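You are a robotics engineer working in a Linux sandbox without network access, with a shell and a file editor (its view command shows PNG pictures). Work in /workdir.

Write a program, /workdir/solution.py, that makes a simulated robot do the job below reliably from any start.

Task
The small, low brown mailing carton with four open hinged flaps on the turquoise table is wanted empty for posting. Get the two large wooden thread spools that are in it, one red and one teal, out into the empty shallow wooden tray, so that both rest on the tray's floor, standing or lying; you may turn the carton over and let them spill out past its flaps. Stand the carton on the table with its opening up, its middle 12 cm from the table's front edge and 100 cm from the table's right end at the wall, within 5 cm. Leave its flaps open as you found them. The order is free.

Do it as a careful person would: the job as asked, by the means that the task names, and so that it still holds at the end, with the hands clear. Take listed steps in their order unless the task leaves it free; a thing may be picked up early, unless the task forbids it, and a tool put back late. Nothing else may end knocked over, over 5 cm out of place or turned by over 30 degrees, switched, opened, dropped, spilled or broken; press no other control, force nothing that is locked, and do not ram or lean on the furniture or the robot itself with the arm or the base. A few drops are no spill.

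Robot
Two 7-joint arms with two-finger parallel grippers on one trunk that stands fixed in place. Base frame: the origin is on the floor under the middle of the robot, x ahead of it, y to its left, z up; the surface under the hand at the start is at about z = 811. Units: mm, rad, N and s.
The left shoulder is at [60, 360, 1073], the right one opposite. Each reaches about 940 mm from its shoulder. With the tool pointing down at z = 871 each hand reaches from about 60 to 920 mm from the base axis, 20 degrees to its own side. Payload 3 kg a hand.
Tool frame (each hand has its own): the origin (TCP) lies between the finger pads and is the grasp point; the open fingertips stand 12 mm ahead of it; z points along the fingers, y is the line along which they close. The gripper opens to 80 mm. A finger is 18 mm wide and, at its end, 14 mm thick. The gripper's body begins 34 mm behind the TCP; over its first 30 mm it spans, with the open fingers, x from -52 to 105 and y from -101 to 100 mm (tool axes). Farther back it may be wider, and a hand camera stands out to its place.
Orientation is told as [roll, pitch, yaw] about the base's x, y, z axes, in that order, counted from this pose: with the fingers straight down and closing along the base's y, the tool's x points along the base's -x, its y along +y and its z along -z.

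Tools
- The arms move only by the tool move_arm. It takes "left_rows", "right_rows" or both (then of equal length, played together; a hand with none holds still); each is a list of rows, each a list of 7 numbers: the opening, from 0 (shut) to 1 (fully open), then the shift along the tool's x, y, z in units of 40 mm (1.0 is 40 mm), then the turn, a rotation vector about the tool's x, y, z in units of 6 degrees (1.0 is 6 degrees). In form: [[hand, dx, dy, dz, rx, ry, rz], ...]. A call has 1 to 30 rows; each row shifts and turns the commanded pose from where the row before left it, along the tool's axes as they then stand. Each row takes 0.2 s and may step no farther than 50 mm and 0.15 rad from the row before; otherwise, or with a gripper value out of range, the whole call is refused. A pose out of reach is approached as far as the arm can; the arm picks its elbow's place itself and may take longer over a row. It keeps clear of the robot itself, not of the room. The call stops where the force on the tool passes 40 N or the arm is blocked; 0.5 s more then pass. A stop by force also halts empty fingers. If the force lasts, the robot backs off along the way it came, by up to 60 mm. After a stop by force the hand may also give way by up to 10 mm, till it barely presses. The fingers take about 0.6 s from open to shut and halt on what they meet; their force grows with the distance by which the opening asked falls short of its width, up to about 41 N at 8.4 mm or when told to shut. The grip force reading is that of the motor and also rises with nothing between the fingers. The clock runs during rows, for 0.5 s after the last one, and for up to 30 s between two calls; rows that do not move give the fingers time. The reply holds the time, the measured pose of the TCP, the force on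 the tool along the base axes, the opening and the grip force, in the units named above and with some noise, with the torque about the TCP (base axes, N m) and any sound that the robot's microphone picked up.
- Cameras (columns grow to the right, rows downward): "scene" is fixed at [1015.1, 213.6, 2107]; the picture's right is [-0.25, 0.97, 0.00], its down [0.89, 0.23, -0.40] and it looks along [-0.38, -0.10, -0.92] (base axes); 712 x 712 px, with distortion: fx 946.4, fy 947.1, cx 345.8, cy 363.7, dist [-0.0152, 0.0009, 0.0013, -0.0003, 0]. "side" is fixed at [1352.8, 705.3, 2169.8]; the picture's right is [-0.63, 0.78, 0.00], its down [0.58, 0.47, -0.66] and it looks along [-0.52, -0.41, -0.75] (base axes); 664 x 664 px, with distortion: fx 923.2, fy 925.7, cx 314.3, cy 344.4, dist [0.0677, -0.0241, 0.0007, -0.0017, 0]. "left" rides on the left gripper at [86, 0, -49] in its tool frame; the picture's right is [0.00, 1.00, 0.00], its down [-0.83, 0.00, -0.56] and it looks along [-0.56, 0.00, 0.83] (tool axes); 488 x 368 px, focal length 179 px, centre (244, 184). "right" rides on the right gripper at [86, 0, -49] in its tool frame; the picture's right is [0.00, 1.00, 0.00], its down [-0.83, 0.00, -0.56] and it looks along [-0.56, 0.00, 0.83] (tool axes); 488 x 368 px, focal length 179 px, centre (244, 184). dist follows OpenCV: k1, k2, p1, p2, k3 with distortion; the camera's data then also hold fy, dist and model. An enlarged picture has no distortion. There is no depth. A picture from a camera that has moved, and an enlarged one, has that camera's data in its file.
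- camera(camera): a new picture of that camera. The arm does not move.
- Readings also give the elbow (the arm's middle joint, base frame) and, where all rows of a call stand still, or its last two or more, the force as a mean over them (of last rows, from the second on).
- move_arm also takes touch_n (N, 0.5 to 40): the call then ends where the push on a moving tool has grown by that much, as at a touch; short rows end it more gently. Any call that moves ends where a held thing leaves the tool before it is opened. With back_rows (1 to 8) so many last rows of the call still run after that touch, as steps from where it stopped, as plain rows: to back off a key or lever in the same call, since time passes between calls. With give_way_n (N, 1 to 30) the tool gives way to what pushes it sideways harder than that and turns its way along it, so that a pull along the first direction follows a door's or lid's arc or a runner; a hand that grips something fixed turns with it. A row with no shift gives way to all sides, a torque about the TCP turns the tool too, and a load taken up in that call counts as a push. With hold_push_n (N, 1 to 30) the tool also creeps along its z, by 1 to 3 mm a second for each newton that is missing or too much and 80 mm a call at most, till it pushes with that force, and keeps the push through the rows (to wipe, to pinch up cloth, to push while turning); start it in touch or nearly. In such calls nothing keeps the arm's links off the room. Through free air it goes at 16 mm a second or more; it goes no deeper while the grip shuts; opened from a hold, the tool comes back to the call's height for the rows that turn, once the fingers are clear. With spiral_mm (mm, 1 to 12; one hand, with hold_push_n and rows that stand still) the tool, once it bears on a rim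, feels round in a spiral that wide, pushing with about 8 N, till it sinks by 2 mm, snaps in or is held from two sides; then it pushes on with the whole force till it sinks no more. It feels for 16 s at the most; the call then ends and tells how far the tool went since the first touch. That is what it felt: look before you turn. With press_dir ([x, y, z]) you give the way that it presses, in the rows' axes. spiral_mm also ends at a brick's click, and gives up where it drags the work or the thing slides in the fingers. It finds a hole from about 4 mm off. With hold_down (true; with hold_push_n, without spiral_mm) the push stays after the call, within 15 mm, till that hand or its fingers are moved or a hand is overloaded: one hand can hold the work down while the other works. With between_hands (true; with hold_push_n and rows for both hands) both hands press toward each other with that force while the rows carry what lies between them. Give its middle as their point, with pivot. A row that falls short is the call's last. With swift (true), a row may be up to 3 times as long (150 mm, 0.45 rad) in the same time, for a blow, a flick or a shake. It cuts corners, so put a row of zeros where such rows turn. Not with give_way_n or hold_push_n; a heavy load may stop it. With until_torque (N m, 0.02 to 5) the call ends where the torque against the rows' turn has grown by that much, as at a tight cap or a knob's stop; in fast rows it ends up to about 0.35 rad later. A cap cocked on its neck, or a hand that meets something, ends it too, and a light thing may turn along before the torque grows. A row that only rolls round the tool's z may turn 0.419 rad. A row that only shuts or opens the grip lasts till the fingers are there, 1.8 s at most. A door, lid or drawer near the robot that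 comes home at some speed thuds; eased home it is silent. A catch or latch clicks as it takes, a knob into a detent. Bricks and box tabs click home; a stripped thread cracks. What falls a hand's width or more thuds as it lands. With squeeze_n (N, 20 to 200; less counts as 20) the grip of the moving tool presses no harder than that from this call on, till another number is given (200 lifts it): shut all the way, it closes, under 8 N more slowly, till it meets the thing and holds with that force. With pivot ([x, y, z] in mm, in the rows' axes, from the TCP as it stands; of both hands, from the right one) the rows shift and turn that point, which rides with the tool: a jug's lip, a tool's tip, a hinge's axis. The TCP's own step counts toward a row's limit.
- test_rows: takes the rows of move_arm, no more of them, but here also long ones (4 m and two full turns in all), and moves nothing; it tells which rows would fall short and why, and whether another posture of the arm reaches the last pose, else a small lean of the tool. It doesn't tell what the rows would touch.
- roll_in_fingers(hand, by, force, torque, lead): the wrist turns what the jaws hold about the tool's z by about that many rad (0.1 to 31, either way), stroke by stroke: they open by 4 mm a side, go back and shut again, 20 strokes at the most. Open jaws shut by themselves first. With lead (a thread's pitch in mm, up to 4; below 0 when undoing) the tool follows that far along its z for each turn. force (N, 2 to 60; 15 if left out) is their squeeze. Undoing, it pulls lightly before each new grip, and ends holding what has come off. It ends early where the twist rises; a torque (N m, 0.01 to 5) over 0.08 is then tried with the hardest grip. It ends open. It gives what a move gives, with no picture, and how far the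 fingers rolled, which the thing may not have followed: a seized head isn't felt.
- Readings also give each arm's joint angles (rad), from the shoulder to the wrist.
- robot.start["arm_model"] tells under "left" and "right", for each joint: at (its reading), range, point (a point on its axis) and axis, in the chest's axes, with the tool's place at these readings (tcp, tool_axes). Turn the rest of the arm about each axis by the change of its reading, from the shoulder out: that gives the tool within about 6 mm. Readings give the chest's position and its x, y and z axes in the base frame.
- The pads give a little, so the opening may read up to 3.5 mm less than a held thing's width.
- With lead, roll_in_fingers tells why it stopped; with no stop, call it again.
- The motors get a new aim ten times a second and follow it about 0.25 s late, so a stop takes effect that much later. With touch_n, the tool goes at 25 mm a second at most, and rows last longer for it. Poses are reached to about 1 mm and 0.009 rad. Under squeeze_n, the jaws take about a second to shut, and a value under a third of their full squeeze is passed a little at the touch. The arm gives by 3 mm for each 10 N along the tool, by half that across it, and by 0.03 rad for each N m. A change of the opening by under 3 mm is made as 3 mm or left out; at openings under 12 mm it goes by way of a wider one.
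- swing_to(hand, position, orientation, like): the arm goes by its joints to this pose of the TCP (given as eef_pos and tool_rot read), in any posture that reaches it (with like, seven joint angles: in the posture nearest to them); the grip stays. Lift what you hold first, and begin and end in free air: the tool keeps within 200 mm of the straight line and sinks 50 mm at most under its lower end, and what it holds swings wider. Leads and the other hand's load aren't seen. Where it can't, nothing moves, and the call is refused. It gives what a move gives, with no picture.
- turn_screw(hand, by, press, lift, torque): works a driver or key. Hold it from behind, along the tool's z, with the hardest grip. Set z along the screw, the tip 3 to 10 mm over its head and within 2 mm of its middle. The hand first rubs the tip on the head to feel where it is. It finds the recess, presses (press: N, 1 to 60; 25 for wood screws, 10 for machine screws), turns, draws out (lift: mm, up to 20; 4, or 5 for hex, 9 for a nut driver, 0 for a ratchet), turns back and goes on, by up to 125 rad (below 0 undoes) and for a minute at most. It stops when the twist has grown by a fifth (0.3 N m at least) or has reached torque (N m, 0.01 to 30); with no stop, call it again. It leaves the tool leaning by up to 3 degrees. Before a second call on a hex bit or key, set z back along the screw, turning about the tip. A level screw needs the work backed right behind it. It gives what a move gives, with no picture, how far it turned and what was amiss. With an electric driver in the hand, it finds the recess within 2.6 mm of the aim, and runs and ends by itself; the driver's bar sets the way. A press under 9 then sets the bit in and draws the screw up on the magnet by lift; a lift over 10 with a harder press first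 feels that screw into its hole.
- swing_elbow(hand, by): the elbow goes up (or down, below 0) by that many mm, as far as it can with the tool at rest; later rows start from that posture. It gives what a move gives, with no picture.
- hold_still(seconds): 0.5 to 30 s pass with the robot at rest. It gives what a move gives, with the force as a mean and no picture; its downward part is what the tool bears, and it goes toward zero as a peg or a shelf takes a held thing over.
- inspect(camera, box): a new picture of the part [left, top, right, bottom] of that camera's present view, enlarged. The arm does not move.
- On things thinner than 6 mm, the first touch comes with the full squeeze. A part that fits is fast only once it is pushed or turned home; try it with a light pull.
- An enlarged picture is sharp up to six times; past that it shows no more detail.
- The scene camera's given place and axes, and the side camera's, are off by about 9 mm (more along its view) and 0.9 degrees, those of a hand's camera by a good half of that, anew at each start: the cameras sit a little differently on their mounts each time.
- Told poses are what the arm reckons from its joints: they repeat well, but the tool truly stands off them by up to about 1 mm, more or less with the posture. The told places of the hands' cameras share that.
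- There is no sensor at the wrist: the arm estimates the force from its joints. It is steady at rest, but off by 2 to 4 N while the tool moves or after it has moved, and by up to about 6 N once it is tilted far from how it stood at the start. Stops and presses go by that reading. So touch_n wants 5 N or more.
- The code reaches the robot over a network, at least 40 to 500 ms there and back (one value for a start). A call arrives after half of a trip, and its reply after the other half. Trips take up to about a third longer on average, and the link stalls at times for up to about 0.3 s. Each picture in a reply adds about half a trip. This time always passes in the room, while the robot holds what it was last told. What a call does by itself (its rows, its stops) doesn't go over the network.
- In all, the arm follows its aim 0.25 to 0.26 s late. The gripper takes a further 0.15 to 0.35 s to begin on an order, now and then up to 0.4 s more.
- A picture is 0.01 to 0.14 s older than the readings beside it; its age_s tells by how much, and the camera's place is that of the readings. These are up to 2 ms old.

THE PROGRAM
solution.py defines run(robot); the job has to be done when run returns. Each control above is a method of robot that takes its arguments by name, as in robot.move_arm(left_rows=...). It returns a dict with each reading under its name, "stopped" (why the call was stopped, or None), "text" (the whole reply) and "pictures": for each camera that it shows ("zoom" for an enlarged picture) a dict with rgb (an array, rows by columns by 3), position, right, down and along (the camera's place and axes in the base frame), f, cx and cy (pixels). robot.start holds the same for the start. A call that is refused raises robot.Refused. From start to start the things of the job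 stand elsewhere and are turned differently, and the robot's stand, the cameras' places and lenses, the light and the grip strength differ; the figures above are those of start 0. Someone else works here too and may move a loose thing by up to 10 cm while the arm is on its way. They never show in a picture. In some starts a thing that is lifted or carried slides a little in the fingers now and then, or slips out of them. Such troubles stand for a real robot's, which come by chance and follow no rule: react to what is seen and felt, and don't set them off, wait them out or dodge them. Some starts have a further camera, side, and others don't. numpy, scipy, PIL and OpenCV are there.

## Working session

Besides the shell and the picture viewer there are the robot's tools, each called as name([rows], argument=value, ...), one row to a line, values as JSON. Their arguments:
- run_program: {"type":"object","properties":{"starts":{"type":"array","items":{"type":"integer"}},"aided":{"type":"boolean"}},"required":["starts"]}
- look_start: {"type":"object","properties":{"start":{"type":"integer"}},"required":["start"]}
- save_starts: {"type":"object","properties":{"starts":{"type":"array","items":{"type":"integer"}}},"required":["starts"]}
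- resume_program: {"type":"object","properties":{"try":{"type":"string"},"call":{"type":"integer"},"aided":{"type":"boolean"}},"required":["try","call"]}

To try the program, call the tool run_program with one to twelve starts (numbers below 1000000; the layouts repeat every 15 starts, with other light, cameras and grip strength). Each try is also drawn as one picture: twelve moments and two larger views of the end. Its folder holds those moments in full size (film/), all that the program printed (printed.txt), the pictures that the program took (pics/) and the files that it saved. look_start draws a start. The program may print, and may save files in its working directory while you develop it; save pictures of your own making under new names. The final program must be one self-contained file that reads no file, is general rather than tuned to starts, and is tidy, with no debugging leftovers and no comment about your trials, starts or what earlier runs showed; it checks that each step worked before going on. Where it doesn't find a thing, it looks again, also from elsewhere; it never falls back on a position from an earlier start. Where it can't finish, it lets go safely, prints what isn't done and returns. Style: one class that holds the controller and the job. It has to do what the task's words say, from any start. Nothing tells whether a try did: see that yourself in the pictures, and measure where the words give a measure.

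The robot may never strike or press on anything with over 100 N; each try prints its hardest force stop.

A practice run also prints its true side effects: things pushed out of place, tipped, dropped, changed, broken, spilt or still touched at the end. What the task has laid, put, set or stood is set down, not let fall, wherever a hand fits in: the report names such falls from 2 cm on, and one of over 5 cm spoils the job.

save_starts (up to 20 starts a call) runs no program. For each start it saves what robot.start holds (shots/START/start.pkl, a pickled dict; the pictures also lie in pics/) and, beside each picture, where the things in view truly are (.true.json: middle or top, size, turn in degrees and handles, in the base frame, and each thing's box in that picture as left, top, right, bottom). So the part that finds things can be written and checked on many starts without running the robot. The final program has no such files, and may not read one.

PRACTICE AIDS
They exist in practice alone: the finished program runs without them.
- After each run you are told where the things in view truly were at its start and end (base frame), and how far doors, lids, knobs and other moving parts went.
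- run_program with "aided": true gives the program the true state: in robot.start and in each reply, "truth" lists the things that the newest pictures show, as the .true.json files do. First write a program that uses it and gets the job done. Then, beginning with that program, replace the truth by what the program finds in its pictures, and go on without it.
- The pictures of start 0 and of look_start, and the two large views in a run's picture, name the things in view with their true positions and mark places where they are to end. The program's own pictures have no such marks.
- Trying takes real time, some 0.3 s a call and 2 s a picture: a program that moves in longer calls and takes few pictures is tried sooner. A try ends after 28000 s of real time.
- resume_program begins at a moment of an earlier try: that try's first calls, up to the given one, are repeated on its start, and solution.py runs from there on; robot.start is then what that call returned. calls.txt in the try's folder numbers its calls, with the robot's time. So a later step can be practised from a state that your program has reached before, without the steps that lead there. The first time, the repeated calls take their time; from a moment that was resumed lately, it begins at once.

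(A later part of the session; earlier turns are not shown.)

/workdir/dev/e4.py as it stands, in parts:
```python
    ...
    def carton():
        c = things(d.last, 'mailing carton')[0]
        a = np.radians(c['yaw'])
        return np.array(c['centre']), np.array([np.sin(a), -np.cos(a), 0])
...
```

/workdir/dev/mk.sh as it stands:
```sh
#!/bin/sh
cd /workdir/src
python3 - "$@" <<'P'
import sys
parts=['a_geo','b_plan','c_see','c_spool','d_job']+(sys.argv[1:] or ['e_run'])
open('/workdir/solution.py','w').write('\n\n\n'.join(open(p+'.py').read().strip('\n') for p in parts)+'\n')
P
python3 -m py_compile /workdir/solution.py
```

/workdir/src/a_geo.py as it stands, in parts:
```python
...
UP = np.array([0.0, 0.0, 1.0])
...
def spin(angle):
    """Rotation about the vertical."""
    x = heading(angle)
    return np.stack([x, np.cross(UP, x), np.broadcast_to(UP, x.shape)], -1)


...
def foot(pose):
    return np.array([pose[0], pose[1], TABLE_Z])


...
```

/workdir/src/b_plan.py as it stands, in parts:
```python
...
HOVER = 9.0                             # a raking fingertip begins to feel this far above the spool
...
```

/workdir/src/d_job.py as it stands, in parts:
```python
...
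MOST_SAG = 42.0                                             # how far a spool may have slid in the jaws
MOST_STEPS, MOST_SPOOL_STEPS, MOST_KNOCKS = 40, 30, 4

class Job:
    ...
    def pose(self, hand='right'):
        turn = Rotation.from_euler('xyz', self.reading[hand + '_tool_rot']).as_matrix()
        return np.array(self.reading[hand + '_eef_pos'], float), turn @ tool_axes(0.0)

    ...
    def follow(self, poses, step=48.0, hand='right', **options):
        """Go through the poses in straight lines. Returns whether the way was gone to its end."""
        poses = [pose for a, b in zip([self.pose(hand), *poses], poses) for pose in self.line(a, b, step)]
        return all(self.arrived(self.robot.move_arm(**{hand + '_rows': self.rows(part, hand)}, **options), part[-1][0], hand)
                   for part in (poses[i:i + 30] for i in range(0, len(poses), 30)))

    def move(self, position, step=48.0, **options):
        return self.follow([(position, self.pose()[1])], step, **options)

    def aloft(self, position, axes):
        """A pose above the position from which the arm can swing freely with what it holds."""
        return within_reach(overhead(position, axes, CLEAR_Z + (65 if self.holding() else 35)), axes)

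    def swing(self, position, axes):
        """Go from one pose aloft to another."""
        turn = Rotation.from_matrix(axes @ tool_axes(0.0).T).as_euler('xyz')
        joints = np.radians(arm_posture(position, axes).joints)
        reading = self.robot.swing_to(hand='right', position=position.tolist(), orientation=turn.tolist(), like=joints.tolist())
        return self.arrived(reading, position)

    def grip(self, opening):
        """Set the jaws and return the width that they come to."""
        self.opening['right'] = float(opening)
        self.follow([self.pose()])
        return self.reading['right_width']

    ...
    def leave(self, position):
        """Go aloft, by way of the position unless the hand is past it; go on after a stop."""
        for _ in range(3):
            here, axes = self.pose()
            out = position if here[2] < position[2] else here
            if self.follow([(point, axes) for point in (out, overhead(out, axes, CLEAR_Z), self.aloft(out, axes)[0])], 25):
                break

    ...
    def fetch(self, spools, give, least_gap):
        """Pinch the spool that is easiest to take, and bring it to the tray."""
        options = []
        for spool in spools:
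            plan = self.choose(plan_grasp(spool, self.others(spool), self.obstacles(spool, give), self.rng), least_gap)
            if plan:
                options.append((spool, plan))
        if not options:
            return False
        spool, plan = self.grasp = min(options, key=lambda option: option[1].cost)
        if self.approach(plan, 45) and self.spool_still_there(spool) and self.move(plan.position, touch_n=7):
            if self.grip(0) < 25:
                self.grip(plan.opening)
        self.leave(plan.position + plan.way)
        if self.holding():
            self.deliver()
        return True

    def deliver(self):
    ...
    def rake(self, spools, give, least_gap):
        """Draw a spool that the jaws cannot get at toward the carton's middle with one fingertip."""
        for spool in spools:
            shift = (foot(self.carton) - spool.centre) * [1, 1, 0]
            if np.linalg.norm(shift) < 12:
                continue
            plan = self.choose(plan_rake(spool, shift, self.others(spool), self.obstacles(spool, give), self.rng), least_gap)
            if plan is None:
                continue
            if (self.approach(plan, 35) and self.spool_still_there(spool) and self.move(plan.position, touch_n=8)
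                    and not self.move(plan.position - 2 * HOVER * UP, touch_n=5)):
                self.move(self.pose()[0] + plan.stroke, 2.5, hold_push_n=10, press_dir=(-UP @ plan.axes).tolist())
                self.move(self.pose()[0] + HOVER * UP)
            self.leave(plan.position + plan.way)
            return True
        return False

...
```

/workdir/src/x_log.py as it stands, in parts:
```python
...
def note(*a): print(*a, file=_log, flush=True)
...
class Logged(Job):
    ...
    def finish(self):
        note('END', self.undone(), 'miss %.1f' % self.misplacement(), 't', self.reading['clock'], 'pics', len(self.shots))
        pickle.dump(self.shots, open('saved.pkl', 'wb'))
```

```bash
cd /workdir && python3 - <<'E'
p='src/d_job.py'
s=open(p).read()
old=s[s.index("                self.move(self.pose()[0] + plan.stroke, 2.5"):s.index("            self.leave(plan.position + plan.way)\n            return True\n        return False\n\n    def lead_flap")]
new='''                pressed = self.pose()[0] - RAKE_DEPTH * UP
                way = pressed, pressed + plan.stroke, pressed + plan.stroke + HOVER * UP
                self.follow([(position, plan.axes) for position in way], 4)
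'''
s=s.replace(old,new)
s=s.replace("""MOST_STEPS, MOST""","""RAKE_DEPTH = 2.5                                            # about 5 N: more would drag the carton along
MOST_STEPS, MOST""")
open(p,'w').write(s)
E
cat > src/x_t6.py <<'E'
MOST_STEPS, MOST_SPOOL_STEPS = 70, 60
class Stress(Logged):
    drops = 6
    def deliver(self):
        if not self.drops:
            return super().deliver()
        self.drops -= 1
        if not hasattr(self, 'dice'):
            self.dice = np.random.default_rng(int(abs(self.robot.start['right_eef_pos'][0] * 1000 + self.mount[0] * 1e4)))
        r = self.dice
        if r.random() < 0.75:
            xy = foot(self.carton) + spin(self.carton[2]) @ [r.uniform(-58, 58), r.uniform(-95, 95), 0]
        else:
            a, b = foot(self.carton), foot(self.tray)
            xy = a + (b - a) * r.uniform(0.35, 0.8) + [r.uniform(-20, 40), 0, 0]
        axes = self.pose()[1]
        note('ACT drop', xy, 'x 0')
        self.swing(*self.aloft(np.array([*xy[:2], 900.0]), axes))
        self.grip(80)
        self.follow([self.pose()] * 4)
        return True
def run(robot):
    j = Stress(robot)
    try:
        j.run()
    finally:
        j.finish()
E
dev/mk.sh x_log x_t6
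```

```text
(no output)
```

run_program(starts=[30,46,35], aided=true)

```text
start 30: the program ran to its end; ended at 706 s after 270 calls; force stops 0; side effects: spool was dropped, not set down; spool was dropped, not set down; picture: runs/023_start30/film.png
truly, at the start (base frame, mm): large wooden thread spool middle [630.0, 87.0, 843.0], turned -91.0 degrees; wool tray top [615.0, -220.0, 816.0], turned -90.0 degrees; large wooden thread spool middle [574.0, 88.0, 843.0], turned -91.0 degrees; mailing carton middle [602.0, 88.0, 859.0], turned -91.0 degrees; turquoise table top top [840.0, -50.0, 811.0], turned -90.0 degrees; mailing carton left flap middle [605.0, 222.0, 943.0], turned to 110.0 degrees (shut 0.0, open 170.0); white carton front flap middle [825.0, -296.0, 1042.0], turned to 62.0 degrees (shut 0.0, open 170.0); cream sewing machine start button middle [795.0, 432.0, 1011.0], slid to -0.0 (shut 0.0, open 4.0); small plastic thread spool middle [840.0, 275.0, 1072.0], turned -11.0 degrees; cream sewing machine foot lifter middle [798.0, 465.0, 986.0], turned to 0.0 degrees (shut 0.0, open 55.0); mailing carton right flap middle [599.0, -47.0, 943.0], turned to 110.0 degrees (shut 0.0, open 170.0); cream sewing machine pattern dial middle [779.0, 192.0, 991.0], turned to 0.0 degrees (shut 0.0, open 90.0); cream sewing machine needle bar middle [835.0, 415.0, 928.0], slid to 0.0 (shut 0.0, open 17.0); cream sewing machine bobbin cover middle [773.0, 415.0, 862.0], slid to 0.0 (shut 0.0, open 40.0); white carton left flap middle [915.0, -207.0, 984.0], turned to -0.0 degrees (shut 0.0, open 170.0); ovenware carton front flap middle [709.0, 676.0, 1079.0], turned to -0.0 degrees (shut 0.0, open 170.0)
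truly, at the end (base frame, mm): large wooden thread spool middle [634.0, -127.0, 834.0], turned -149.0 degrees; wool tray top [615.0, -220.0, 816.0], turned -90.0 degrees; large wooden thread spool middle [616.0, -230.0, 834.0], turned -35.0 degrees; mailing carton middle [608.0, 254.0, 859.0], turned -91.0 degrees; turquoise table top top [840.0, -50.0, 811.0], turned -90.0 degrees; white carton front flap middle [825.0, -296.0, 1042.0], turned to 62.0 degrees (shut 0.0, open 170.0); wool tray middle [615.0, -220.0, 836.0], turned -90.0 degrees; white carton left flap middle [915.0, -207.0, 984.0], turned to -0.0 degrees (shut 0.0, open 170.0); mailing carton right flap middle [606.0, 117.0, 942.0], turned to 114.1 degrees (shut 0.0, open 170.0); quilt block middle [798.0, -82.0, 813.0], turned -86.0 degrees; white carton middle [917.0, -294.0, 899.0], turned -89.0 degrees; ovenware carton front flap middle [709.0, 676.0, 1079.0], turned to -0.0 degrees (shut 0.0, open 170.0); rolled tape measure middle [775.0, -495.0, 820.0], turned -90.0 degrees; white carton right flap middle [920.0, -480.0, 1028.0], turned to 132.0 degrees (shut 0.0, open 170.0); mailing carton left flap middle [611.0, 393.0, 941.0], turned to 117.0 degrees (shut 0.0, open 170.0); quilt block middle [800.0, 40.0, 813.0], turned -90.0 degrees
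truly, parts that move: mailing carton left flap turns from 0 (shut) to 170 (open) degrees: 110 at the start, 110 to 117 on the way, 117 at the end; white carton front flap turns from 0 (shut) to 170 (open) degrees: 62 at the start, 62 to 62 on the way, 62 at the end; cream sewing machine start button slides from 0 (shut) to 4 (open) mm: -0 at the start, -0 to -0 on the way, -0 at the end; cream sewing machine foot lifter turns from 0 (shut) to 55 (open) degrees: 0 at the start, 0 to 0 on the way, 0 at the end; mailing carton right flap turns from 0 (shut) to 170 (open) degrees: 110 at the start, 110 to 115 on the way, 114.1 at the end; cream sewing machine pattern dial turns from 0 (shut) to 90 (open) degrees: 0 at the start, 0 to 0 on the way, 0 at the end; cream sewing machine needle bar slides from 0 (shut) to 17 (open) mm: 0 at the start, 0 to 0 on the way, 0 at the end; cream sewing machine bobbin cover slides from 0 (shut) to 40 (open) mm: 0 at the start, 0 to 0 on the way, 0 at the end
Done.

start 46: the program ran to its end; ended at 928 s after 369 calls; force stops 0; side effects: spool was dropped, not set down; spool was dropped, not set down; picture: runs/023_start46/film.png
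truly, at the start (base frame, mm): large wooden thread spool middle [605.0, 31.0, 843.0], turned -2.0 degrees; wool tray top [615.0, -270.0, 816.0], turned -90.0 degrees; large wooden thread spool middle [603.0, -25.0, 843.0], turned -2.0 degrees; mailing carton middle [604.0, 3.0, 859.0], turned -2.0 degrees; turquoise table top top [840.0, -100.0, 811.0], turned -90.0 degrees; small plastic thread spool middle [840.0, 225.0, 1072.0], turned -11.0 degrees; cream sewing machine pattern dial middle [779.0, 142.0, 991.0], turned to 0.0 degrees (shut 0.0, open 90.0); mailing carton back flap middle [607.0, 103.0, 948.0], turned to 110.0 degrees (shut 0.0, open 170.0); cream sewing machine start button middle [795.0, 382.0, 1011.0], slid to -0.0 (shut 0.0, open 4.0); white carton front flap middle [825.0, -346.0, 1042.0], turned to 62.0 degrees (shut 0.0, open 170.0); cream sewing machine stitch length dial middle [779.0, 142.0, 916.0], turned to 90.0 degrees (shut 0.0, open 180.0); cream sewing machine handwheel middle [840.0, 80.0, 991.0], turned to 0.0 degrees (shut 0.0, open 360.0); mailing carton front flap middle [600.0, -123.0, 919.0], turned to 165.2 degrees (shut 0.0, open 170.0); cream sewing machine foot lifter middle [798.0, 415.0, 986.0], turned to 0.0 degrees (shut 0.0, open 55.0); cream sewing machine middle [840.0, 260.0, 935.0], turned -90.0 degrees; mailing carton right flap middle [738.0, -1.0, 943.0], turned to 110.0 degrees (shut 0.0, open 170.0)
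truly, at the end (base frame, mm): large wooden thread spool middle [593.0, -278.0, 834.0], turned 171.0 degrees; wool tray top [615.0, -270.0, 816.0], turned -90.0 degrees; large wooden thread spool middle [657.0, -323.0, 834.0], turned 164.0 degrees; mailing carton middle [594.0, 205.0, 859.0], turned -4.0 degrees; turquoise table top top [840.0, -100.0, 811.0], turned -90.0 degrees; white carton front flap middle [825.0, -346.0, 1042.0], turned to 62.0 degrees (shut 0.0, open 170.0); wool tray middle [615.0, -270.0, 836.0], turned -90.0 degrees; white carton left flap middle [915.0, -257.0, 984.0], turned to -0.0 degrees (shut 0.0, open 170.0); quilt block middle [798.0, -132.0, 813.0], turned -86.0 degrees; notions card middle [867.0, -262.0, 818.0], turned -90.0 degrees; white carton middle [917.0, -344.0, 899.0], turned -89.0 degrees; notions card middle [867.0, -346.0, 818.0], turned -90.0 degrees; white carton right flap middle [920.0, -530.0, 1028.0], turned to 132.0 degrees (shut 0.0, open 170.0); notions card middle [870.0, -428.0, 818.0], turned -90.0 degrees; mailing carton front flap middle [585.0, 79.0, 919.0], turned to 165.9 degrees (shut 0.0, open 170.0); white carton back flap middle [1042.0, -342.0, 1048.0], turned to 95.0 degrees (shut 0.0, open 170.0)
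truly, parts that move: cream sewing machine pattern dial turns from 0 (shut) to 90 (open) degrees: 0 at the start, 0 to 0 on the way, 0 at the end; mailing carton back flap turns from 0 (shut) to 170 (open) degrees: 110 at the start, 110 to 110.4 on the way, 110.4 at the end; cream sewing machine start button slides from 0 (shut) to 4 (open) mm: -0 at the start, -0 to -0 on the way, -0 at the end; white carton front flap turns from 0 (shut) to 170 (open) degrees: 62 at the start, 62 to 62 on the way, 62 at the end; cream sewing machine stitch length dial turns from 0 (shut) to 180 (open) degrees: 90 at the start, 90 to 90 on the way, 90 at the end; cream sewing machine handwheel turns from 0 (shut) to 360 (open) degrees: 0 at the start, 0 to 0 on the way, 0 at the end; mailing carton front flap turns from 0 (shut) to 170 (open) degrees: 165.2 at the start, 165.2 to 165.9 on the way, 165.9 at the end; cream sewing machine foot lifter turns from 0 (shut) to 55 (open) degrees: 0 at the start, 0 to 0 on the way, 0 at the end
Done.

start 35: the program ran to its end; ended at 1031 s after 398 calls; force stops 0; side effects: spool was dropped, not set down; spool was dropped, not set down; picture: runs/023_start35/film.png
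truly, at the start (base frame, mm): large wooden thread spool middle [642.0, 109.0, 843.0], turned 179.0 degrees; wool tray top [665.0, -220.0, 816.0], turned -90.0 degrees; large wooden thread spool middle [644.0, 165.0, 843.0], turned 179.0 degrees; mailing carton middle [643.0, 137.0, 859.0], turned 179.0 degrees; turquoise table top top [890.0, -50.0, 811.0], turned -90.0 degrees; mailing carton front flap middle [646.0, 263.0, 919.0], turned to 165.2 degrees (shut 0.0, open 170.0); mailing carton right flap middle [509.0, 140.0, 943.0], turned to 110.0 degrees (shut 0.0, open 170.0); white carton front flap middle [875.0, -296.0, 1042.0], turned to 62.0 degrees (shut 0.0, open 170.0); wool tray middle [665.0, -220.0, 836.0], turned -90.0 degrees; mailing carton back flap middle [641.0, 37.0, 948.0], turned to 110.0 degrees (shut 0.0, open 170.0); white carton left flap middle [965.0, -207.0, 984.0], turned to -0.0 degrees (shut 0.0, open 170.0); cream sewing machine start button middle [845.0, 432.0, 1011.0], slid to -0.0 (shut 0.0, open 4.0); cream sewing machine pattern dial middle [829.0, 192.0, 991.0], turned to 0.0 degrees (shut 0.0, open 90.0); mailing carton left flap middle [777.0, 134.0, 943.0], turned to 110.0 degrees (shut 0.0, open 170.0); cream sewing machine foot lifter middle [848.0, 465.0, 986.0], turned to 0.0 degrees (shut 0.0, open 55.0); cream sewing machine bobbin cover middle [823.0, 415.0, 862.0], slid to 0.0 (shut 0.0, open 40.0)
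truly, at the end (base frame, mm): large wooden thread spool middle [675.0, -220.0, 834.0], turned -111.0 degrees; wool tray top [665.0, -220.0, 816.0], turned -90.0 degrees; large wooden thread spool middle [633.0, -140.0, 834.0], turned -99.0 degrees; mailing carton middle [645.0, 254.0, 859.0], turned 178.0 degrees; turquoise table top top [890.0, -50.0, 811.0], turned -90.0 degrees; white carton front flap middle [875.0, -296.0, 1042.0], turned to 62.0 degrees (shut 0.0, open 170.0); wool tray middle [665.0, -220.0, 836.0], turned -90.0 degrees; white carton left flap middle [965.0, -207.0, 984.0], turned to -0.0 degrees (shut 0.0, open 170.0); quilt block middle [848.0, -82.0, 813.0], turned -86.0 degrees; white carton middle [967.0, -294.0, 899.0], turned -89.0 degrees; white carton right flap middle [970.0, -480.0, 1028.0], turned to 132.0 degrees (shut 0.0, open 170.0); wound bobbin middle [940.0, -50.0, 817.0], turned -90.0 degrees; white carton back flap middle [1092.0, -292.0, 1048.0], turned to 95.0 degrees (shut 0.0, open 170.0); mailing carton back flap middle [642.0, 153.0, 948.0], turned to 112.2 degrees (shut 0.0, open 170.0); quilt block middle [850.0, 40.0, 813.0], turned -90.0 degrees; notions card middle [1016.0, -297.0, 818.0], turned -90.0 degrees
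truly, parts that move: mailing carton front flap turns from 0 (shut) to 170 (open) degrees: 165.2 at the start, 165.2 to 165.9 on the way, 165.9 at the end; mailing carton right flap turns from 0 (shut) to 170 (open) degrees: 110 at the start, 109.8 to 127.1 on the way, 111.8 at the end; white carton front flap turns from 0 (shut) to 170 (open) degrees: 62 at the start, 62 to 62 on the way, 62 at the end; mailing carton back flap turns from 0 (shut) to 170 (open) degrees: 110 at the start, 110 to 120.7 on the way, 112.2 at the end; white carton left flap turns from 0 (shut) to 170 (open) degrees: -0 at the start, -0 to -0 on the way, -0 at the end; cream sewing machine start button slides from 0 (shut) to 4 (open) mm: -0 at the start, -0 to -0 on the way, -0 at the end; cream sewing machine pattern dial turns from 0 (shut) to 90 (open) degrees: 0 at the start, 0 to 0 on the way, 0 at the end; mailing carton left flap turns from 0 (shut) to 170 (open) degrees: 110 at the start, 110 to 137.1 on the way, 137.1 at the end
Not done: a flap does not stand as it was found.
```

```bash
cd /workdir; python3 dev/rep.py 023
```

```text
023_start30 grasp(7.2) drop(0) THUD grasp(7.1) drop(0) THUD grasp(6.7) drop(0) grasp(3.5) drop(0) THUD grasp(2.6) drop(0) THUD rake(5.3) MOVED rake(5.3) MOVED rake(5.4) grasp(3.4) drop(0) THUD rake(5.3) rake(5.7) grasp(7.0) SLIP grasp(7.0) set(13.7) flap(20.0) | sup 0.83 0.61 sperr 1.8 164 110 110 110/164 115 111 118 | END [] miss 1.3 t 705.6 pics 92
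023_start35 grasp(7.2) drop(0) THUD grasp(6.8) drop(0) THUD grasp(6.9) drop(0) THUD flap(20.0) rake(5.2) rake(5.4) rake(5.5) rake(5.7) rake(5.3) grasp(6.8) SLIP grasp(6.7) drop(0) THUD grasp(5.6) drop(0) THUD rake(5.7) rake(5.6) grasp(6.6) drop(0) THUD rake(5.7) grasp(7.0) SLIP grasp(7.6) set(13.7) flap(20.0) flap(20.0) flap(20.0) | sup 0.78 0.69 sperr 2.3 163 110 110 110/164 111 112 138 | END ['a flap does not stand as it was found'] miss 12.6 t 1030.3 pics 134
023_start46 grasp(7.3) MOVED grasp(7.4) drop(0) THUD grasp(5.7) drop(0) THUD grasp(5.0) drop(0) THUD grasp(4.0) drop(0) THUD grasp(2.9) drop(0) THUD grasp(6.6) drop(0) THUD rake(3.4) rake(2.9) rake(5.4) grasp(6.5) set(13.1) flap(20.0) rake(4.5) rake(3.0) rake(5.1) rake(5.2) rake(6.2) grasp(3.6) set(13.6) flap(20.0) | sup 0.86 0.7 sperr 1.9 166 110 110 109/166 110 111 114 | END [] miss 13.7 t 927.7 pics 123
```

```bash
cd /workdir; f() { grep -E "^ACT|  spool|MOVED|last look|plan|^LOOK" $1 | grep -v "spool . tray" | sed -e 's/^LOOK [0-9]* [0-9]* tray \[[^]]*\]/LOOK/' | cut -c1-150; }; f runs/023_start35/log.txt | awk '/ACT flap/{n++} n>=1' | head -120
```

```text
ACT flap [498.4 139.5 970.9] [88.8 19.6  0. ] gap 20.0
LOOK carton [615.6  42.8  89.  163.6 109.1 110.  110.2] err [-1.4 -0.2]
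  spool T [ -7.9 -56.8  23. ] [0.28, -0.96, 0.0] c 42.1 s 0.91 err [-0.8 -0.2  1. ] tilt 90
  spool R [-51.   86.   40.3] [0.49, -0.46, -0.75] c 38.0 s 0.77 err [-0.3  0.3  2.3] tilt 41
  plan grasp 2.5 [-3.5 -3.7 -3.7 -5.8] NO
  plan grasp 2.5 [-1.4 -1.4 -1.6 -6.4] NO
  plan rake 2.5 [ 0.7 -0.8 -1.  -1.1] NO
  plan rake 2.5 [5.2 4.  4.  2.4] -> 0 [532.7   3.5 902.5] [-50.5  31.2   7.5] 25 cost 1.7 [40.9 23.3 -0. ]
ACT rake [532.7   3.5 902.5] [-50.5  31.2   7.5] gap 5.2
  last look shift [-1.4  0.7  0. ] c 13.3 s 0.77 outline 29.7 shot 31
LOOK carton [615.2  42.7  89.  163.7 109.  110.  110.5] err [-1.8 -0.3]
  spool T [ -8.1 -56.8  23. ] [0.28, -0.96, 0.0] c 42.1 s 0.91 err [-1.2 -0.3  1. ] tilt 90
  spool R [-50.9  86.   39.6] [-0.49, 0.46, 0.74] c 38.1 s 0.82 err [-0.7  0.3  1.6] tilt 41
  plan grasp 2.5 [-3.5 -3.7 -4.1 -4.1] NO
  plan grasp 2.5 [-1.4 -1.4 -1.4 -1.4] NO
  plan rake 2.5 [ 0.6 -1.1 -1.4 -3.8] NO
  plan rake 2.5 [5.4 4.4 5.2 4.8] -> 0 [557.   10.5 895.1] [-53.4  20.5  -0.7] 78 cost 0.5 [42.4 24.1 -0. ]
ACT rake [557.   10.5 895.1] [-53.4  20.5  -0.7] gap 5.4
  last look shift [-0.6  0.6  0. ] c 13.7 s 0.81 outline 29.9 shot 37
LOOK carton [615.1  42.6  88.9 163.7 108.9 110.  110.5] err [-1.9 -0.4]
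  spool T [ -7.8 -57.   23. ] [0.28, -0.96, 0.0] c 41.9 s 0.91 err [-1.  -0.3  1. ] tilt 90
  spool R [-51.3  85.4  39.4] [-0.5, 0.47, 0.73] c 38.0 s 0.80 err [-0.3 -0.1  1.4] tilt 41
  plan grasp 2.0 [-1.  -1.1 -0.4 -0.7] NO
  plan grasp 2.0 [-0.5 -0.5 -0.5 -0.5] NO
  plan rake 2.0 [ -7.7  -8.1  -8.4 -13.6] NO
  plan rake 2.0 [5.5 5.5 5.6 5.7] -> 0 [556.   12.8 903.8] [-52.4   8.2   0.5] 80 cost 0.1 [43.3 24.9 -0. ]
ACT rake [556.   12.8 903.8] [-52.4   8.2   0.5] gap 5.5
  last look shift [-0.7  0.9  0. ] c 13.3 s 0.81 outline 30.2 shot 43
LOOK carton [615.4  42.6  89.1 163.6 121.7 119.8 110.2] err [-1.6 -0.4]
  spool T [ -7.9 -56.5  23. ] [0.27, -0.96, 0.0] c 42.0 s 0.91 err [-1.2 -0.2  1. ] tilt 90
  spool R [-50.8  85.7  39.9] [0.48, -0.47, -0.74] c 38.0 s 0.79 err [-0.1  0.3  1.9] tilt 40
  plan grasp 2.0 [-0.8 -0.9 -0.9 -0.8] NO
  plan grasp 2.0 [-0.4 -0.4 -0.4 -0.4] NO
  plan rake 2.0 [ -3.7 -10.2 -13.5 -13.9] NO
  plan rake 2.0 [5.7 5.7 5.6 5.8] -> 0 [557.7  11.4 904.6] [-53.6   7.6  -0.2] 80 cost 0.1 [43.4 24.7 -0. ]
ACT rake [557.7  11.4 904.6] [-53.6   7.6  -0.2] gap 5.7
  last look shift [-0.2  0.3  0. ] c 13.3 s 0.78 outline 30.3 shot 49
LOOK carton [615.5  42.7  89.  163.8 121.8 120.  110.1] err [-1.5 -0.3]
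  spool T [ -8.  -56.5  23. ] [0.27, -0.96, 0.0] c 41.8 s 0.91 err [-1.2 -0.3  1. ] tilt 90
  spool R [-51.   84.7  40. ] [0.49, -0.45, -0.75] c 37.7 s 0.80 err [-0.1  0.1  2. ] tilt 40
  plan grasp 2.0 [-1.  -1.5 -1.3 -1.6] NO
  plan grasp 2.0 [-0.7 -0.7 -0.7 -0.7] NO
  plan rake 0.0 [ 5.3  3.   2.9 -1.2] -> 0 [697.6  36.5 881.5] [122.   18.2   9.6] 16 cost 1.2 [-51.3  25.8   0. ]
ACT rake [697.6  36.5 881.5] [122.   18.2   9.6] gap 5.3
  last look shift [ 1.6 -0.7  0. ] c 14.5 s 0.80 outline 28.9 shot 55
LOOK carton [615.5  42.6  89.  163.8 127.2 120.3 136.4] err [-0.5 -0.4]
  spool T [14.5 -5.6 23. ] [0.28, -0.96, 0.0] c 47.0 s 0.90 err [-0.6 -0.   1. ] tilt 90
  spool R [-50.9  85.6  40.3] [0.49, -0.43, -0.76] c 37.7 s 0.79 err [-0.9  0.2  2.3] tilt 40
  plan grasp 2.5 [6.8 6.7 6.7 5.6] -> 0 [618.   55.4 845.4] [-79.6  -0.3  19.2] 80 cost 4.6 
  plan grasp 2.5 [-5.5 -5.8 -5.7 -5.7] NO
ACT grasp [618.   55.4 845.4] [-79.6  -0.3  19.2] gap 6.8
  last look shift [-0.4  1.3  0. ] c 13.8 s 1.07 outline 28.5 shot 61
LOOK carton [615.4  42.8  89.  163.9 127.4 120.4 136.6] err [-0.6 -0.2]
  spool T [-6.7 -5.8 23. ] [0.2, -0.98, 0.0] c 42.6 s 0.91 err [-1. -0.  1.] tilt 90
  spool R [-51.1  85.2  40. ] [-0.48, 0.45, 0.76] c 37.5 s 0.79 err [-0.7  0.2  2. ] tilt 40
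  plan grasp 2.5 [6.7 5.9 5.7 5.5] -> 0 [619.7  34.5 839.4] [100.6  -0.5  23.6] 77 cost 2.3 
  plan grasp 2.5 [-5.  -4.6 -5.3 -4.7] NO
ACT grasp [619.7  34.5 839.4] [100.6  -0.5  23.6] gap 6.7
  last look shift [ 1.1 -1.3  0. ] c 14.5 s 1.07 outline 28.4 shot 67
ACT drop [524.6  57.9 811. ] x 0
LOOK carton [615.5  42.7  89.  163.9 127.5 120.5 136.8] err [-0.5 -0.3]
  spool T [ 8.9 -9.7 23. ] [0.15, 0.99, 0.0] c 45.4 s 0.96 err [-0.6 -0.6  1. ] tilt 90
  spool R [-50.9  85.4  39.8] [-0.49, 0.45, 0.75] c 38.1 s 0.79 err [-0.7  0.3  1.8] tilt 40
  plan grasp 2.5 [5.6 5.7 5.6 5.4] -> 0 [621.1  53.3 850.7] [80.8  0.2 10.7] 80 cost 14.2 
  plan grasp 2.5 [-4.6 -4.6 -5.3 -5.6] NO
ACT grasp [621.1  53.3 850.7] [80.8  0.2 10.7] gap 5.6
  last look shift [ 1.  -1.1  0. ] c 14.5 s 1.11 outline 28.4 shot 73
ACT drop [ 633.2 -137.5  811. ] x 0
LOOK carton [615.4  42.8  89.  163.9 127.6 120.5 137. ] err [-0.6 -0.2]
  spool R [-51.   85.2  39.8] [0.49, -0.44, -0.75] c 37.6 s 0.79 err [-0.6  0.3  1.8] tilt 40
  plan grasp 2.5 [-0.6 -0.6 -0.9 -4.8] NO
  plan rake 2.5 [5.7 5.6 5.6 5.6] -> 0 [561.3   6.8 904.3] [-61.2   6.7  -0.3] 80 cost 0.1 [43.2 24.8 -0. ]
ACT rake [561.3   6.8 904.3] [-61.2   6.7  -0.3] gap 5.7
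  last look shift [-0.6  0.4  0. ] c 13.6 s 0.87 outline 30.1 shot 79
LOOK carton [615.6  42.6  89.  164.  127.6 120.5 137. ] err [-0.4 -0.4]
  spool R [-51.4  83.1  39.8] [-0.48, 0.39, 0.79] c 36.5 s 0.85 err [-0.4 -0.3  1.8] tilt 38
  plan grasp 2.5 [-1.5 -1.6 -5.8 -6.3] NO
  plan rake 2.5 [5.6 5.7 5.6 5.6] -> 0 [564.6   4.1 902.9] [-64.3   6.3  -0.2] 80 cost 0.1 [42.9 25.5 -0. ]
ACT rake [564.6   4.1 902.9] [-64.3   6.3  -0.2] gap 5.6
  last look shift [-0.4  0.7  0. ] c 13.4 s 0.78 outline 30.3 shot 85
LOOK carton [615.6  42.6  89.  164.  127.7 120.5 137. ] err [-0.4 -0.4]
  spool R [-34.8  70.7  32. ] [0.0, 0.0, 1.0] c 7.1 s 1.18 err [-0.7 -1.   0. ] tilt 0
  plan grasp 2.5 [6.6 6.5 6.8 6.4] -> 0 [551.1  13.4 860.3] [-55.8  24.8   3.5] 69 cost 15.0 
ACT grasp [551.1  13.4 860.3] [-55.8  24.8   3.5] gap 6.6
  last look shift [-0.6  0.3  0. ] c 8.2 s 1.01 outline 31.8 shot 91
ACT drop [528.6  82.9 811. ] x 0
LOOK carton [615.8  43.1  89.  164.2 127.7 120.7 137.3] err [-1.2 -0.9]
  spool R [  0.6 -35.6  23. ] [-0.08, -1.0, 0.0] c 43.7 s 0.82 err [-1.5  0.1  1. ] tilt 90
  plan grasp 2.5 [0.3 0.2 0.2 0.2] NO
  plan rake 2.5 [5.7 6.1 4.8 4.6] -> 0 [624.9  64.8 878.1] [60.6 -5.8  0. ] 57 cost 0.0 [-36.   -3.4   0. ]
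ACT rake [624.9  64.8 878.1] [60.6 -5.8  0. ] gap 5.7
  last look shift [ 0.  -1.2  0. ] c 13.8 s 0.78 outline 29.9 shot 97
LOOK carton [615.8  42.9  89.  164.2 127.7 120.7 137.5] err [-1.2 -1.1]
  spool R [-3.6 -2.9 23. ] [-0.06, -1.0, 0.0] c 43.2 s 0.85 err [-0.3  0.2  1. ] tilt 90
  plan grasp 2.5 [7.  6.9 6.6 6.4] -> 0 [618.8  37.7 840.1] [87.5  0.4 21.7] 75 cost 2.0 
ACT grasp [618.8  37.7 840.1] [87.5  0.4 21.7] gap 7.0
  last look shift [ 0.6 -1.2  0. ] c 14.8 s 0.95 outline 28.4 shot 103
LOOK carton [615.8  43.   89.  164.1 127.8 120.7 137.5] err [-1.2 -1. ]
  spool R [36.6 -4.6 23. ] [-0.04, -1.0, 0.0] c 55.7 s 0.82 err [-0.9  0.5  1. ] tilt 90
  plan grasp 2.5 [7.6 7.5 7.5 7.5] -> 0 [621.   80.7 840.2] [-90.   -0.3  26.8] 77 cost 2.3 
ACT grasp [621.   80.7 840.2] [-90.   -0.3  26.8] gap 7.6
  last look shift [-0.5  0.3  0. ] c 14.5 s 0.96 outline 28.5 shot 109
  plan set 5 [13.7 11.1 11.  11. ] -> 0 [ 675.1 -219.2  841.4] [-110.1    0.2   25.4] 80 cost 0.2 
ACT set [ 675.1 -219.2  841.4] [-110.1    0.2   25.4] gap 13.7
LOOK carton [615.8  43.   89.  164.1 127.8 120.8 137.5] err [-1.2 -1. ]
  plan flap 5 [20.  20.   5.9 20. ] -> 0 [452.4  45.9 960.1] [89.  37.8  0. ] 44 cost 0.0 
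ACT flap [452.4  45.9 960.1] [89.  37.8  0. ] gap 20.0
LOOK carton [616.7  42.9  89.  164.2 111.6 120.7 137.7] err [-1.3 -1.1]
  plan flap 5 [20.  20.  20.   5.9] -> 0 [614.6 -78.4 970. ] [ -1.  -30.7   0. ] 44 cost 0.0 
ACT flap [614.6 -78.4 970. ] [ -1.  -30.7   0. ] gap 20.0
LOOK carton [616.6  44.1  88.9 164.1 111.6 112.1 137.7] err [-1.4 -0.9]
  plan none 5 [] NO
  plan none 5 [] NO
  plan flap 5 [20. 20. 20. 20.] -> 0 [470.4  46.9 970. ] [88.9 21.6 -0. ] 44 cost 0.0 
ACT flap [470.4  46.9 970. ] [88.9 21.6 -0. ] gap 20.0
LOOK carton [643.9 253.2  88.4 164.4 111.1 112.2 137.7] err [-1.1 -0.8]
  plan none 5 [] NO
  plan none 5 [] NO
```

```bash
cd /workdir && f() { grep -E "^ACT|  spool|MOVED|last look|^LOOK|changed by" $1 | grep -v "spool . tray" | sed -e 's/^LOOK [0-9]* [0-9]* tray \[[^]]*\]/LOOK/' -e 's/w [0-9.]* F.*stopped.*/TOUCH/' | cut -c1-120; }; f runs/023_start30/log.txt | awk '/ACT rake/{n++} n>=1' | head -24; echo; f runs/023_start46/log.txt | awk '/ACT rake/{n++} n>=1' | head -70
```

```text
ACT rake [537.5  93.3 885.6] [ -1.6 -11.2  11.1] gap 5.3
  last look shift [6.7 3.5 0. ] c -0.1 s 0.51 outline 5.2 shot 37
  MOVED
LOOK carton [601.3  86.7 179.1 164.1 113.7 110.3 110. ] err [-0.7 -1.3]
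  spool T [59.1 36.6 23. ] [0.02, -1.0, 0.0] c 41.5 s 0.80 err [-0.5  0.1  1. ] tilt 90
ACT rake [537.2  91.9 886. ] [ -1.4 -11.8  10.9] gap 5.3
  last look shift [8.  3.8 0. ] c -0.0 s 0.82 outline 5.4 shot 43
  MOVED
LOOK carton [601.3  86.7 179.1 164.  113.7 110.2 110. ] err [-0.7 -1.3]
  spool T [58.9 36.8 23. ] [0.04, -1.0, 0.0] c 41.1 s 0.81 err [-0.2 -0.1  1. ] tilt 90
ACT rake [536.9  87.4 877.3] [-1.2 -2.4 10.2] gap 5.4
  last look shift [1.6 3.9 0. ] c 0.0 s 0.00 outline 0.0 shot 49
    go r [537.1  86.9 866.7] [-1. -2. 10.] err [ 0.2 -0.5  7.4] TOUCH
LOOK carton [601.3  86.8 179.  164.1 113.6 110.3 109.9] err [-0.7 -1.2]
  spool T [37.  23.6 23. ] [-0.0, -1.0, 0.0] c 45.7 s 0.85 err [-0.1 -0.1  1. ] tilt 90
ACT grasp [566.3  64.7 843.1] [ 7.4  9.9 26.4] gap 3.4
  last look shift [-0.9 -0.4  0. ] c 10.8 s 0.84 outline 28.5 shot 55
ACT drop [633.3  11.7 811. ] x 0
LOOK carton [601.3  86.7 179.  164.1 113.9 110.4 110. ] err [-0.7 -1.3]
  spool T [ 32.4 -85.9  23. ] [0.04, -1.0, 0.0] c 51.1 s 0.86 err [-0.6 -1.8  1. ] tilt 90
ACT rake [563.6 178.9 881.9] [-14.7 -35.9  17.8] gap 5.3
  last look shift [-0.3  1.6  0. ] c 12.1 s 0.82 outline 19.7 shot 61
    go r [564.3 178.5 870.3] [-15. -36.  18.] err [ 0.7 -0.4  6.4] TOUCH
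LOOK carton [601.2  86.3 179.  164.3 114.3 110.5 116.3] err [-0.8 -0.7]

ACT rake [513.7  -8.3 883.9] [ 69.1 -41.2  19.5] gap 3.4
  last look shift [-0.7 -1.   0. ] c 13.2 s 0.91 outline 29.9 shot 49
    go r [514.4  -8.6 872.5] [ 69. -41.  19.] err [ 0.7 -0.3  6.6] TOUCH
LOOK carton [603.3   2.5 268.  165.6 110.3 110.7 108.8] err [-0.7 -0.5]
  spool R [  6.8 -70.   23. ] [-0.84, 0.55, 0.0] c 58.2 s 0.88 err [0.1 0.  1. ] tilt 90
  spool T [ 61.4 -85.1  23. ] [-0.0, 1.0, 0.0] c 36.6 s 0.86 err [0.1 0.  1. ] tilt 90
ACT rake [521.4 -32.  884. ] [177.8 -16.  -15. ] gap 2.9
  last look shift [ 0.5 -0.5  0. ] c 14.8 s 1.06 outline 29.1 shot 55
    go r [521.6 -31.3 872.8] [178. -16. -15.] err [0.2 0.7 6.8] TOUCH
LOOK carton [604.3   2.  268.3 165.7 110.1 110.6 108.7] err [-0.7 -1. ]
  spool R [  6.8 -54.5  23. ] [-0.83, 0.55, 0.0] c 59.8 s 0.92 err [0.6 0.9 1. ] tilt 90
  spool T [ 61.3 -85.3  23. ] [-0.0, 1.0, 0.0] c 36.8 s 0.85 err [0.2 0.3 1. ] tilt 90
ACT rake [532.4 -30.9 883.3] [146.8 -18.5   1.6] gap 5.4
  last look shift [-0.8 -0.7  0. ] c 14.7 s 0.91 outline 28.4 shot 61
    go r [532.1 -30.4 872.3] [147. -18.   2.] err [-0.3  0.5  7. ] TOUCH
LOOK carton [607.1   5.5 268.1 165.6 110.4 110.8 108.8] err [-0.9 -0.5]
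  spool R [  8.8 -33.2  23. ] [-0.83, 0.55, 0.0] c 57.5 s 0.95 err [ 0.6 -0.2  1. ] tilt 90
  spool T [ 61.3 -85.4  23. ] [0.0, 1.0, 0.0] c 37.3 s 0.90 err [0.8 0.1 1. ] tilt 90
ACT grasp [580.5 -12.7 838.9] [56.1 -3.  23.8] gap 6.5
  last look shift [-1.2 -1.   0. ] c 13.4 s 0.87 outline 30.0 shot 67
ACT set [ 594.4 -282.4  840.8] [81.1 -5.5 22.8] gap 13.1
    go r [ 595.1 -282.3  840.8] [81. -5. 23.] err [ 0.7  0.1 14. ] TOUCH
LOOK carton [607.4   5.5 268.1 165.6 110.2 110.8 108.8] err [-0.6 -0.5]
  spool T [ 61.6 -85.4  23. ] [0.0, 1.0, 0.0] c 36.8 s 0.90 err [ 1.  -0.3  1. ] tilt 90
ACT flap [464.5  10.2 971.2] [88.1 18.8  0. ] gap 20.0
LOOK carton [566.6   4.6 268.2 165.7 109.9 110.8 110.2] err [-0.4 -0.4]
  spool T [ 61.4 -85.7  23. ] [0.0, 1.0, 0.0] c 36.9 s 0.93 err [ 0.9 -0.   1. ] tilt 90
ACT rake [506.4 -55.8 874. ] [ 87.1 -31.8  25.2] gap 4.5
  last look shift [-0.6 -3.7  0. ] c 0.6 s 0.84 outline 5.6 shot 80
    go r [507.3 -55.8 867.5] [ 87. -32.  26.] err [ 0.9  0.  11.5] TOUCH
LOOK carton [566.6   4.4 268.2 165.7 109.8 110.9 110.5] err [-0.4 -0.6]
  spool T [ 61.1 -85.3  23. ] [0.0, 1.0, 0.0] c 36.8 s 0.94 err [0.3 0.  1. ] tilt 90
ACT rake [454.5 -76.4 909.2] [137.9 -46.   -0.2] gap 3.0
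  last look shift [-0.2 -0.2  0. ] c 5.4 s 0.85 outline 12.7 shot 86
    go r [455.  -75.6 897.8] [138. -46.  -0.] err [0.5 0.8 6.6] TOUCH
LOOK carton [585.6  11.8 265.4 165.8 110.  111.  114.2] err [-1.4 -1.2]
  spool T [ 42.6 -76.1  23. ] [-0.0, 1.0, 0.0] c 43.1 s 0.96 err [ 0.4 -0.6  1. ] tilt 90
ACT rake [496.4 -28.8 886.8] [ 72.5 -37.6  19.2] gap 5.1
  last look shift [-0.4 -0.8  0. ] c 6.0 s 1.04 outline 13.2 shot 92
    go r [497.  -28.8 875.8] [ 72. -38.  19.] err [ 0.6 -0.   7. ] TOUCH
LOOK carton [597.1  11.2 266.1 165.8 109.9 110.9 114. ] err [-0.9 -0.8]
  spool T [ 32.1 -63.1  23. ] [0.0, 1.0, 0.0] c 44.7 s 0.99 err [1.  0.5 1. ] tilt 90
ACT rake [512.3 -20.  887.6] [ 71.5 -34.6  14.9] gap 5.2
  last look shift [-0.7 -1.5  0. ] c 12.5 s 0.89 outline 20.1 shot 98
    go r [512.8 -20.8 876.4] [ 72. -35.  15.] err [ 0.5 -0.8  6.8] TOUCH
LOOK carton [605.6  13.4 266.1 166.  110.3 111.  113.7] err [-1.4 -0.6]
  spool T [ -4.  -35.3  23. ] [0.03, 1.0, 0.0] c 61.6 s 0.99 err [-0.4  0.7  1. ] tilt 90
ACT rake [601.5  -6.  880.9] [-127.3   -7.9   -0. ] gap 6.2
  last look shift [ 1.  -0.4  0. ] c 13.1 s 1.07 outline 30.4 shot 104
    go r [601.1  -5.3 869.7] [-127.   -8.   -0.] err [-0.4  0.7  6.8] TOUCH
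LOOK carton [609.9  13.4 266.1 166.  110.7 111.  113.5] err [-1.1 -0.6]
  spool T [ -2.7 -28.7  23. ] [0.0, 1.0, 0.0] c 60.3 s 0.98 err [-0.6  0.   1. ] tilt 90
ACT grasp [587.7  16.2 843. ] [-86.9  11.   20.7] gap 3.6
  last look shift [ 0.7 -0.1  0. ] c 13.8 s 1.09 outline 28.6 shot 110
ACT set [ 661.9 -324.4  845.1] [-12.7  12.3   1.8] gap 13.6
    go r [ 661.7 -323.8  845.7] [-13.  12.   2.] err [-0.2  0.6 14.6] TOUCH
LOOK carton [610.   13.3 266.1 166.1 110.8 111.  113.5] err [-1.  -0.7]
ACT flap [462.   23.5 969.1] [86.1 23.5  0. ] gap 20.0
LOOK carton [593.2 203.7 265.8 165.8 110.4 111.1 114.1] err [-0.8 -1.3]
```

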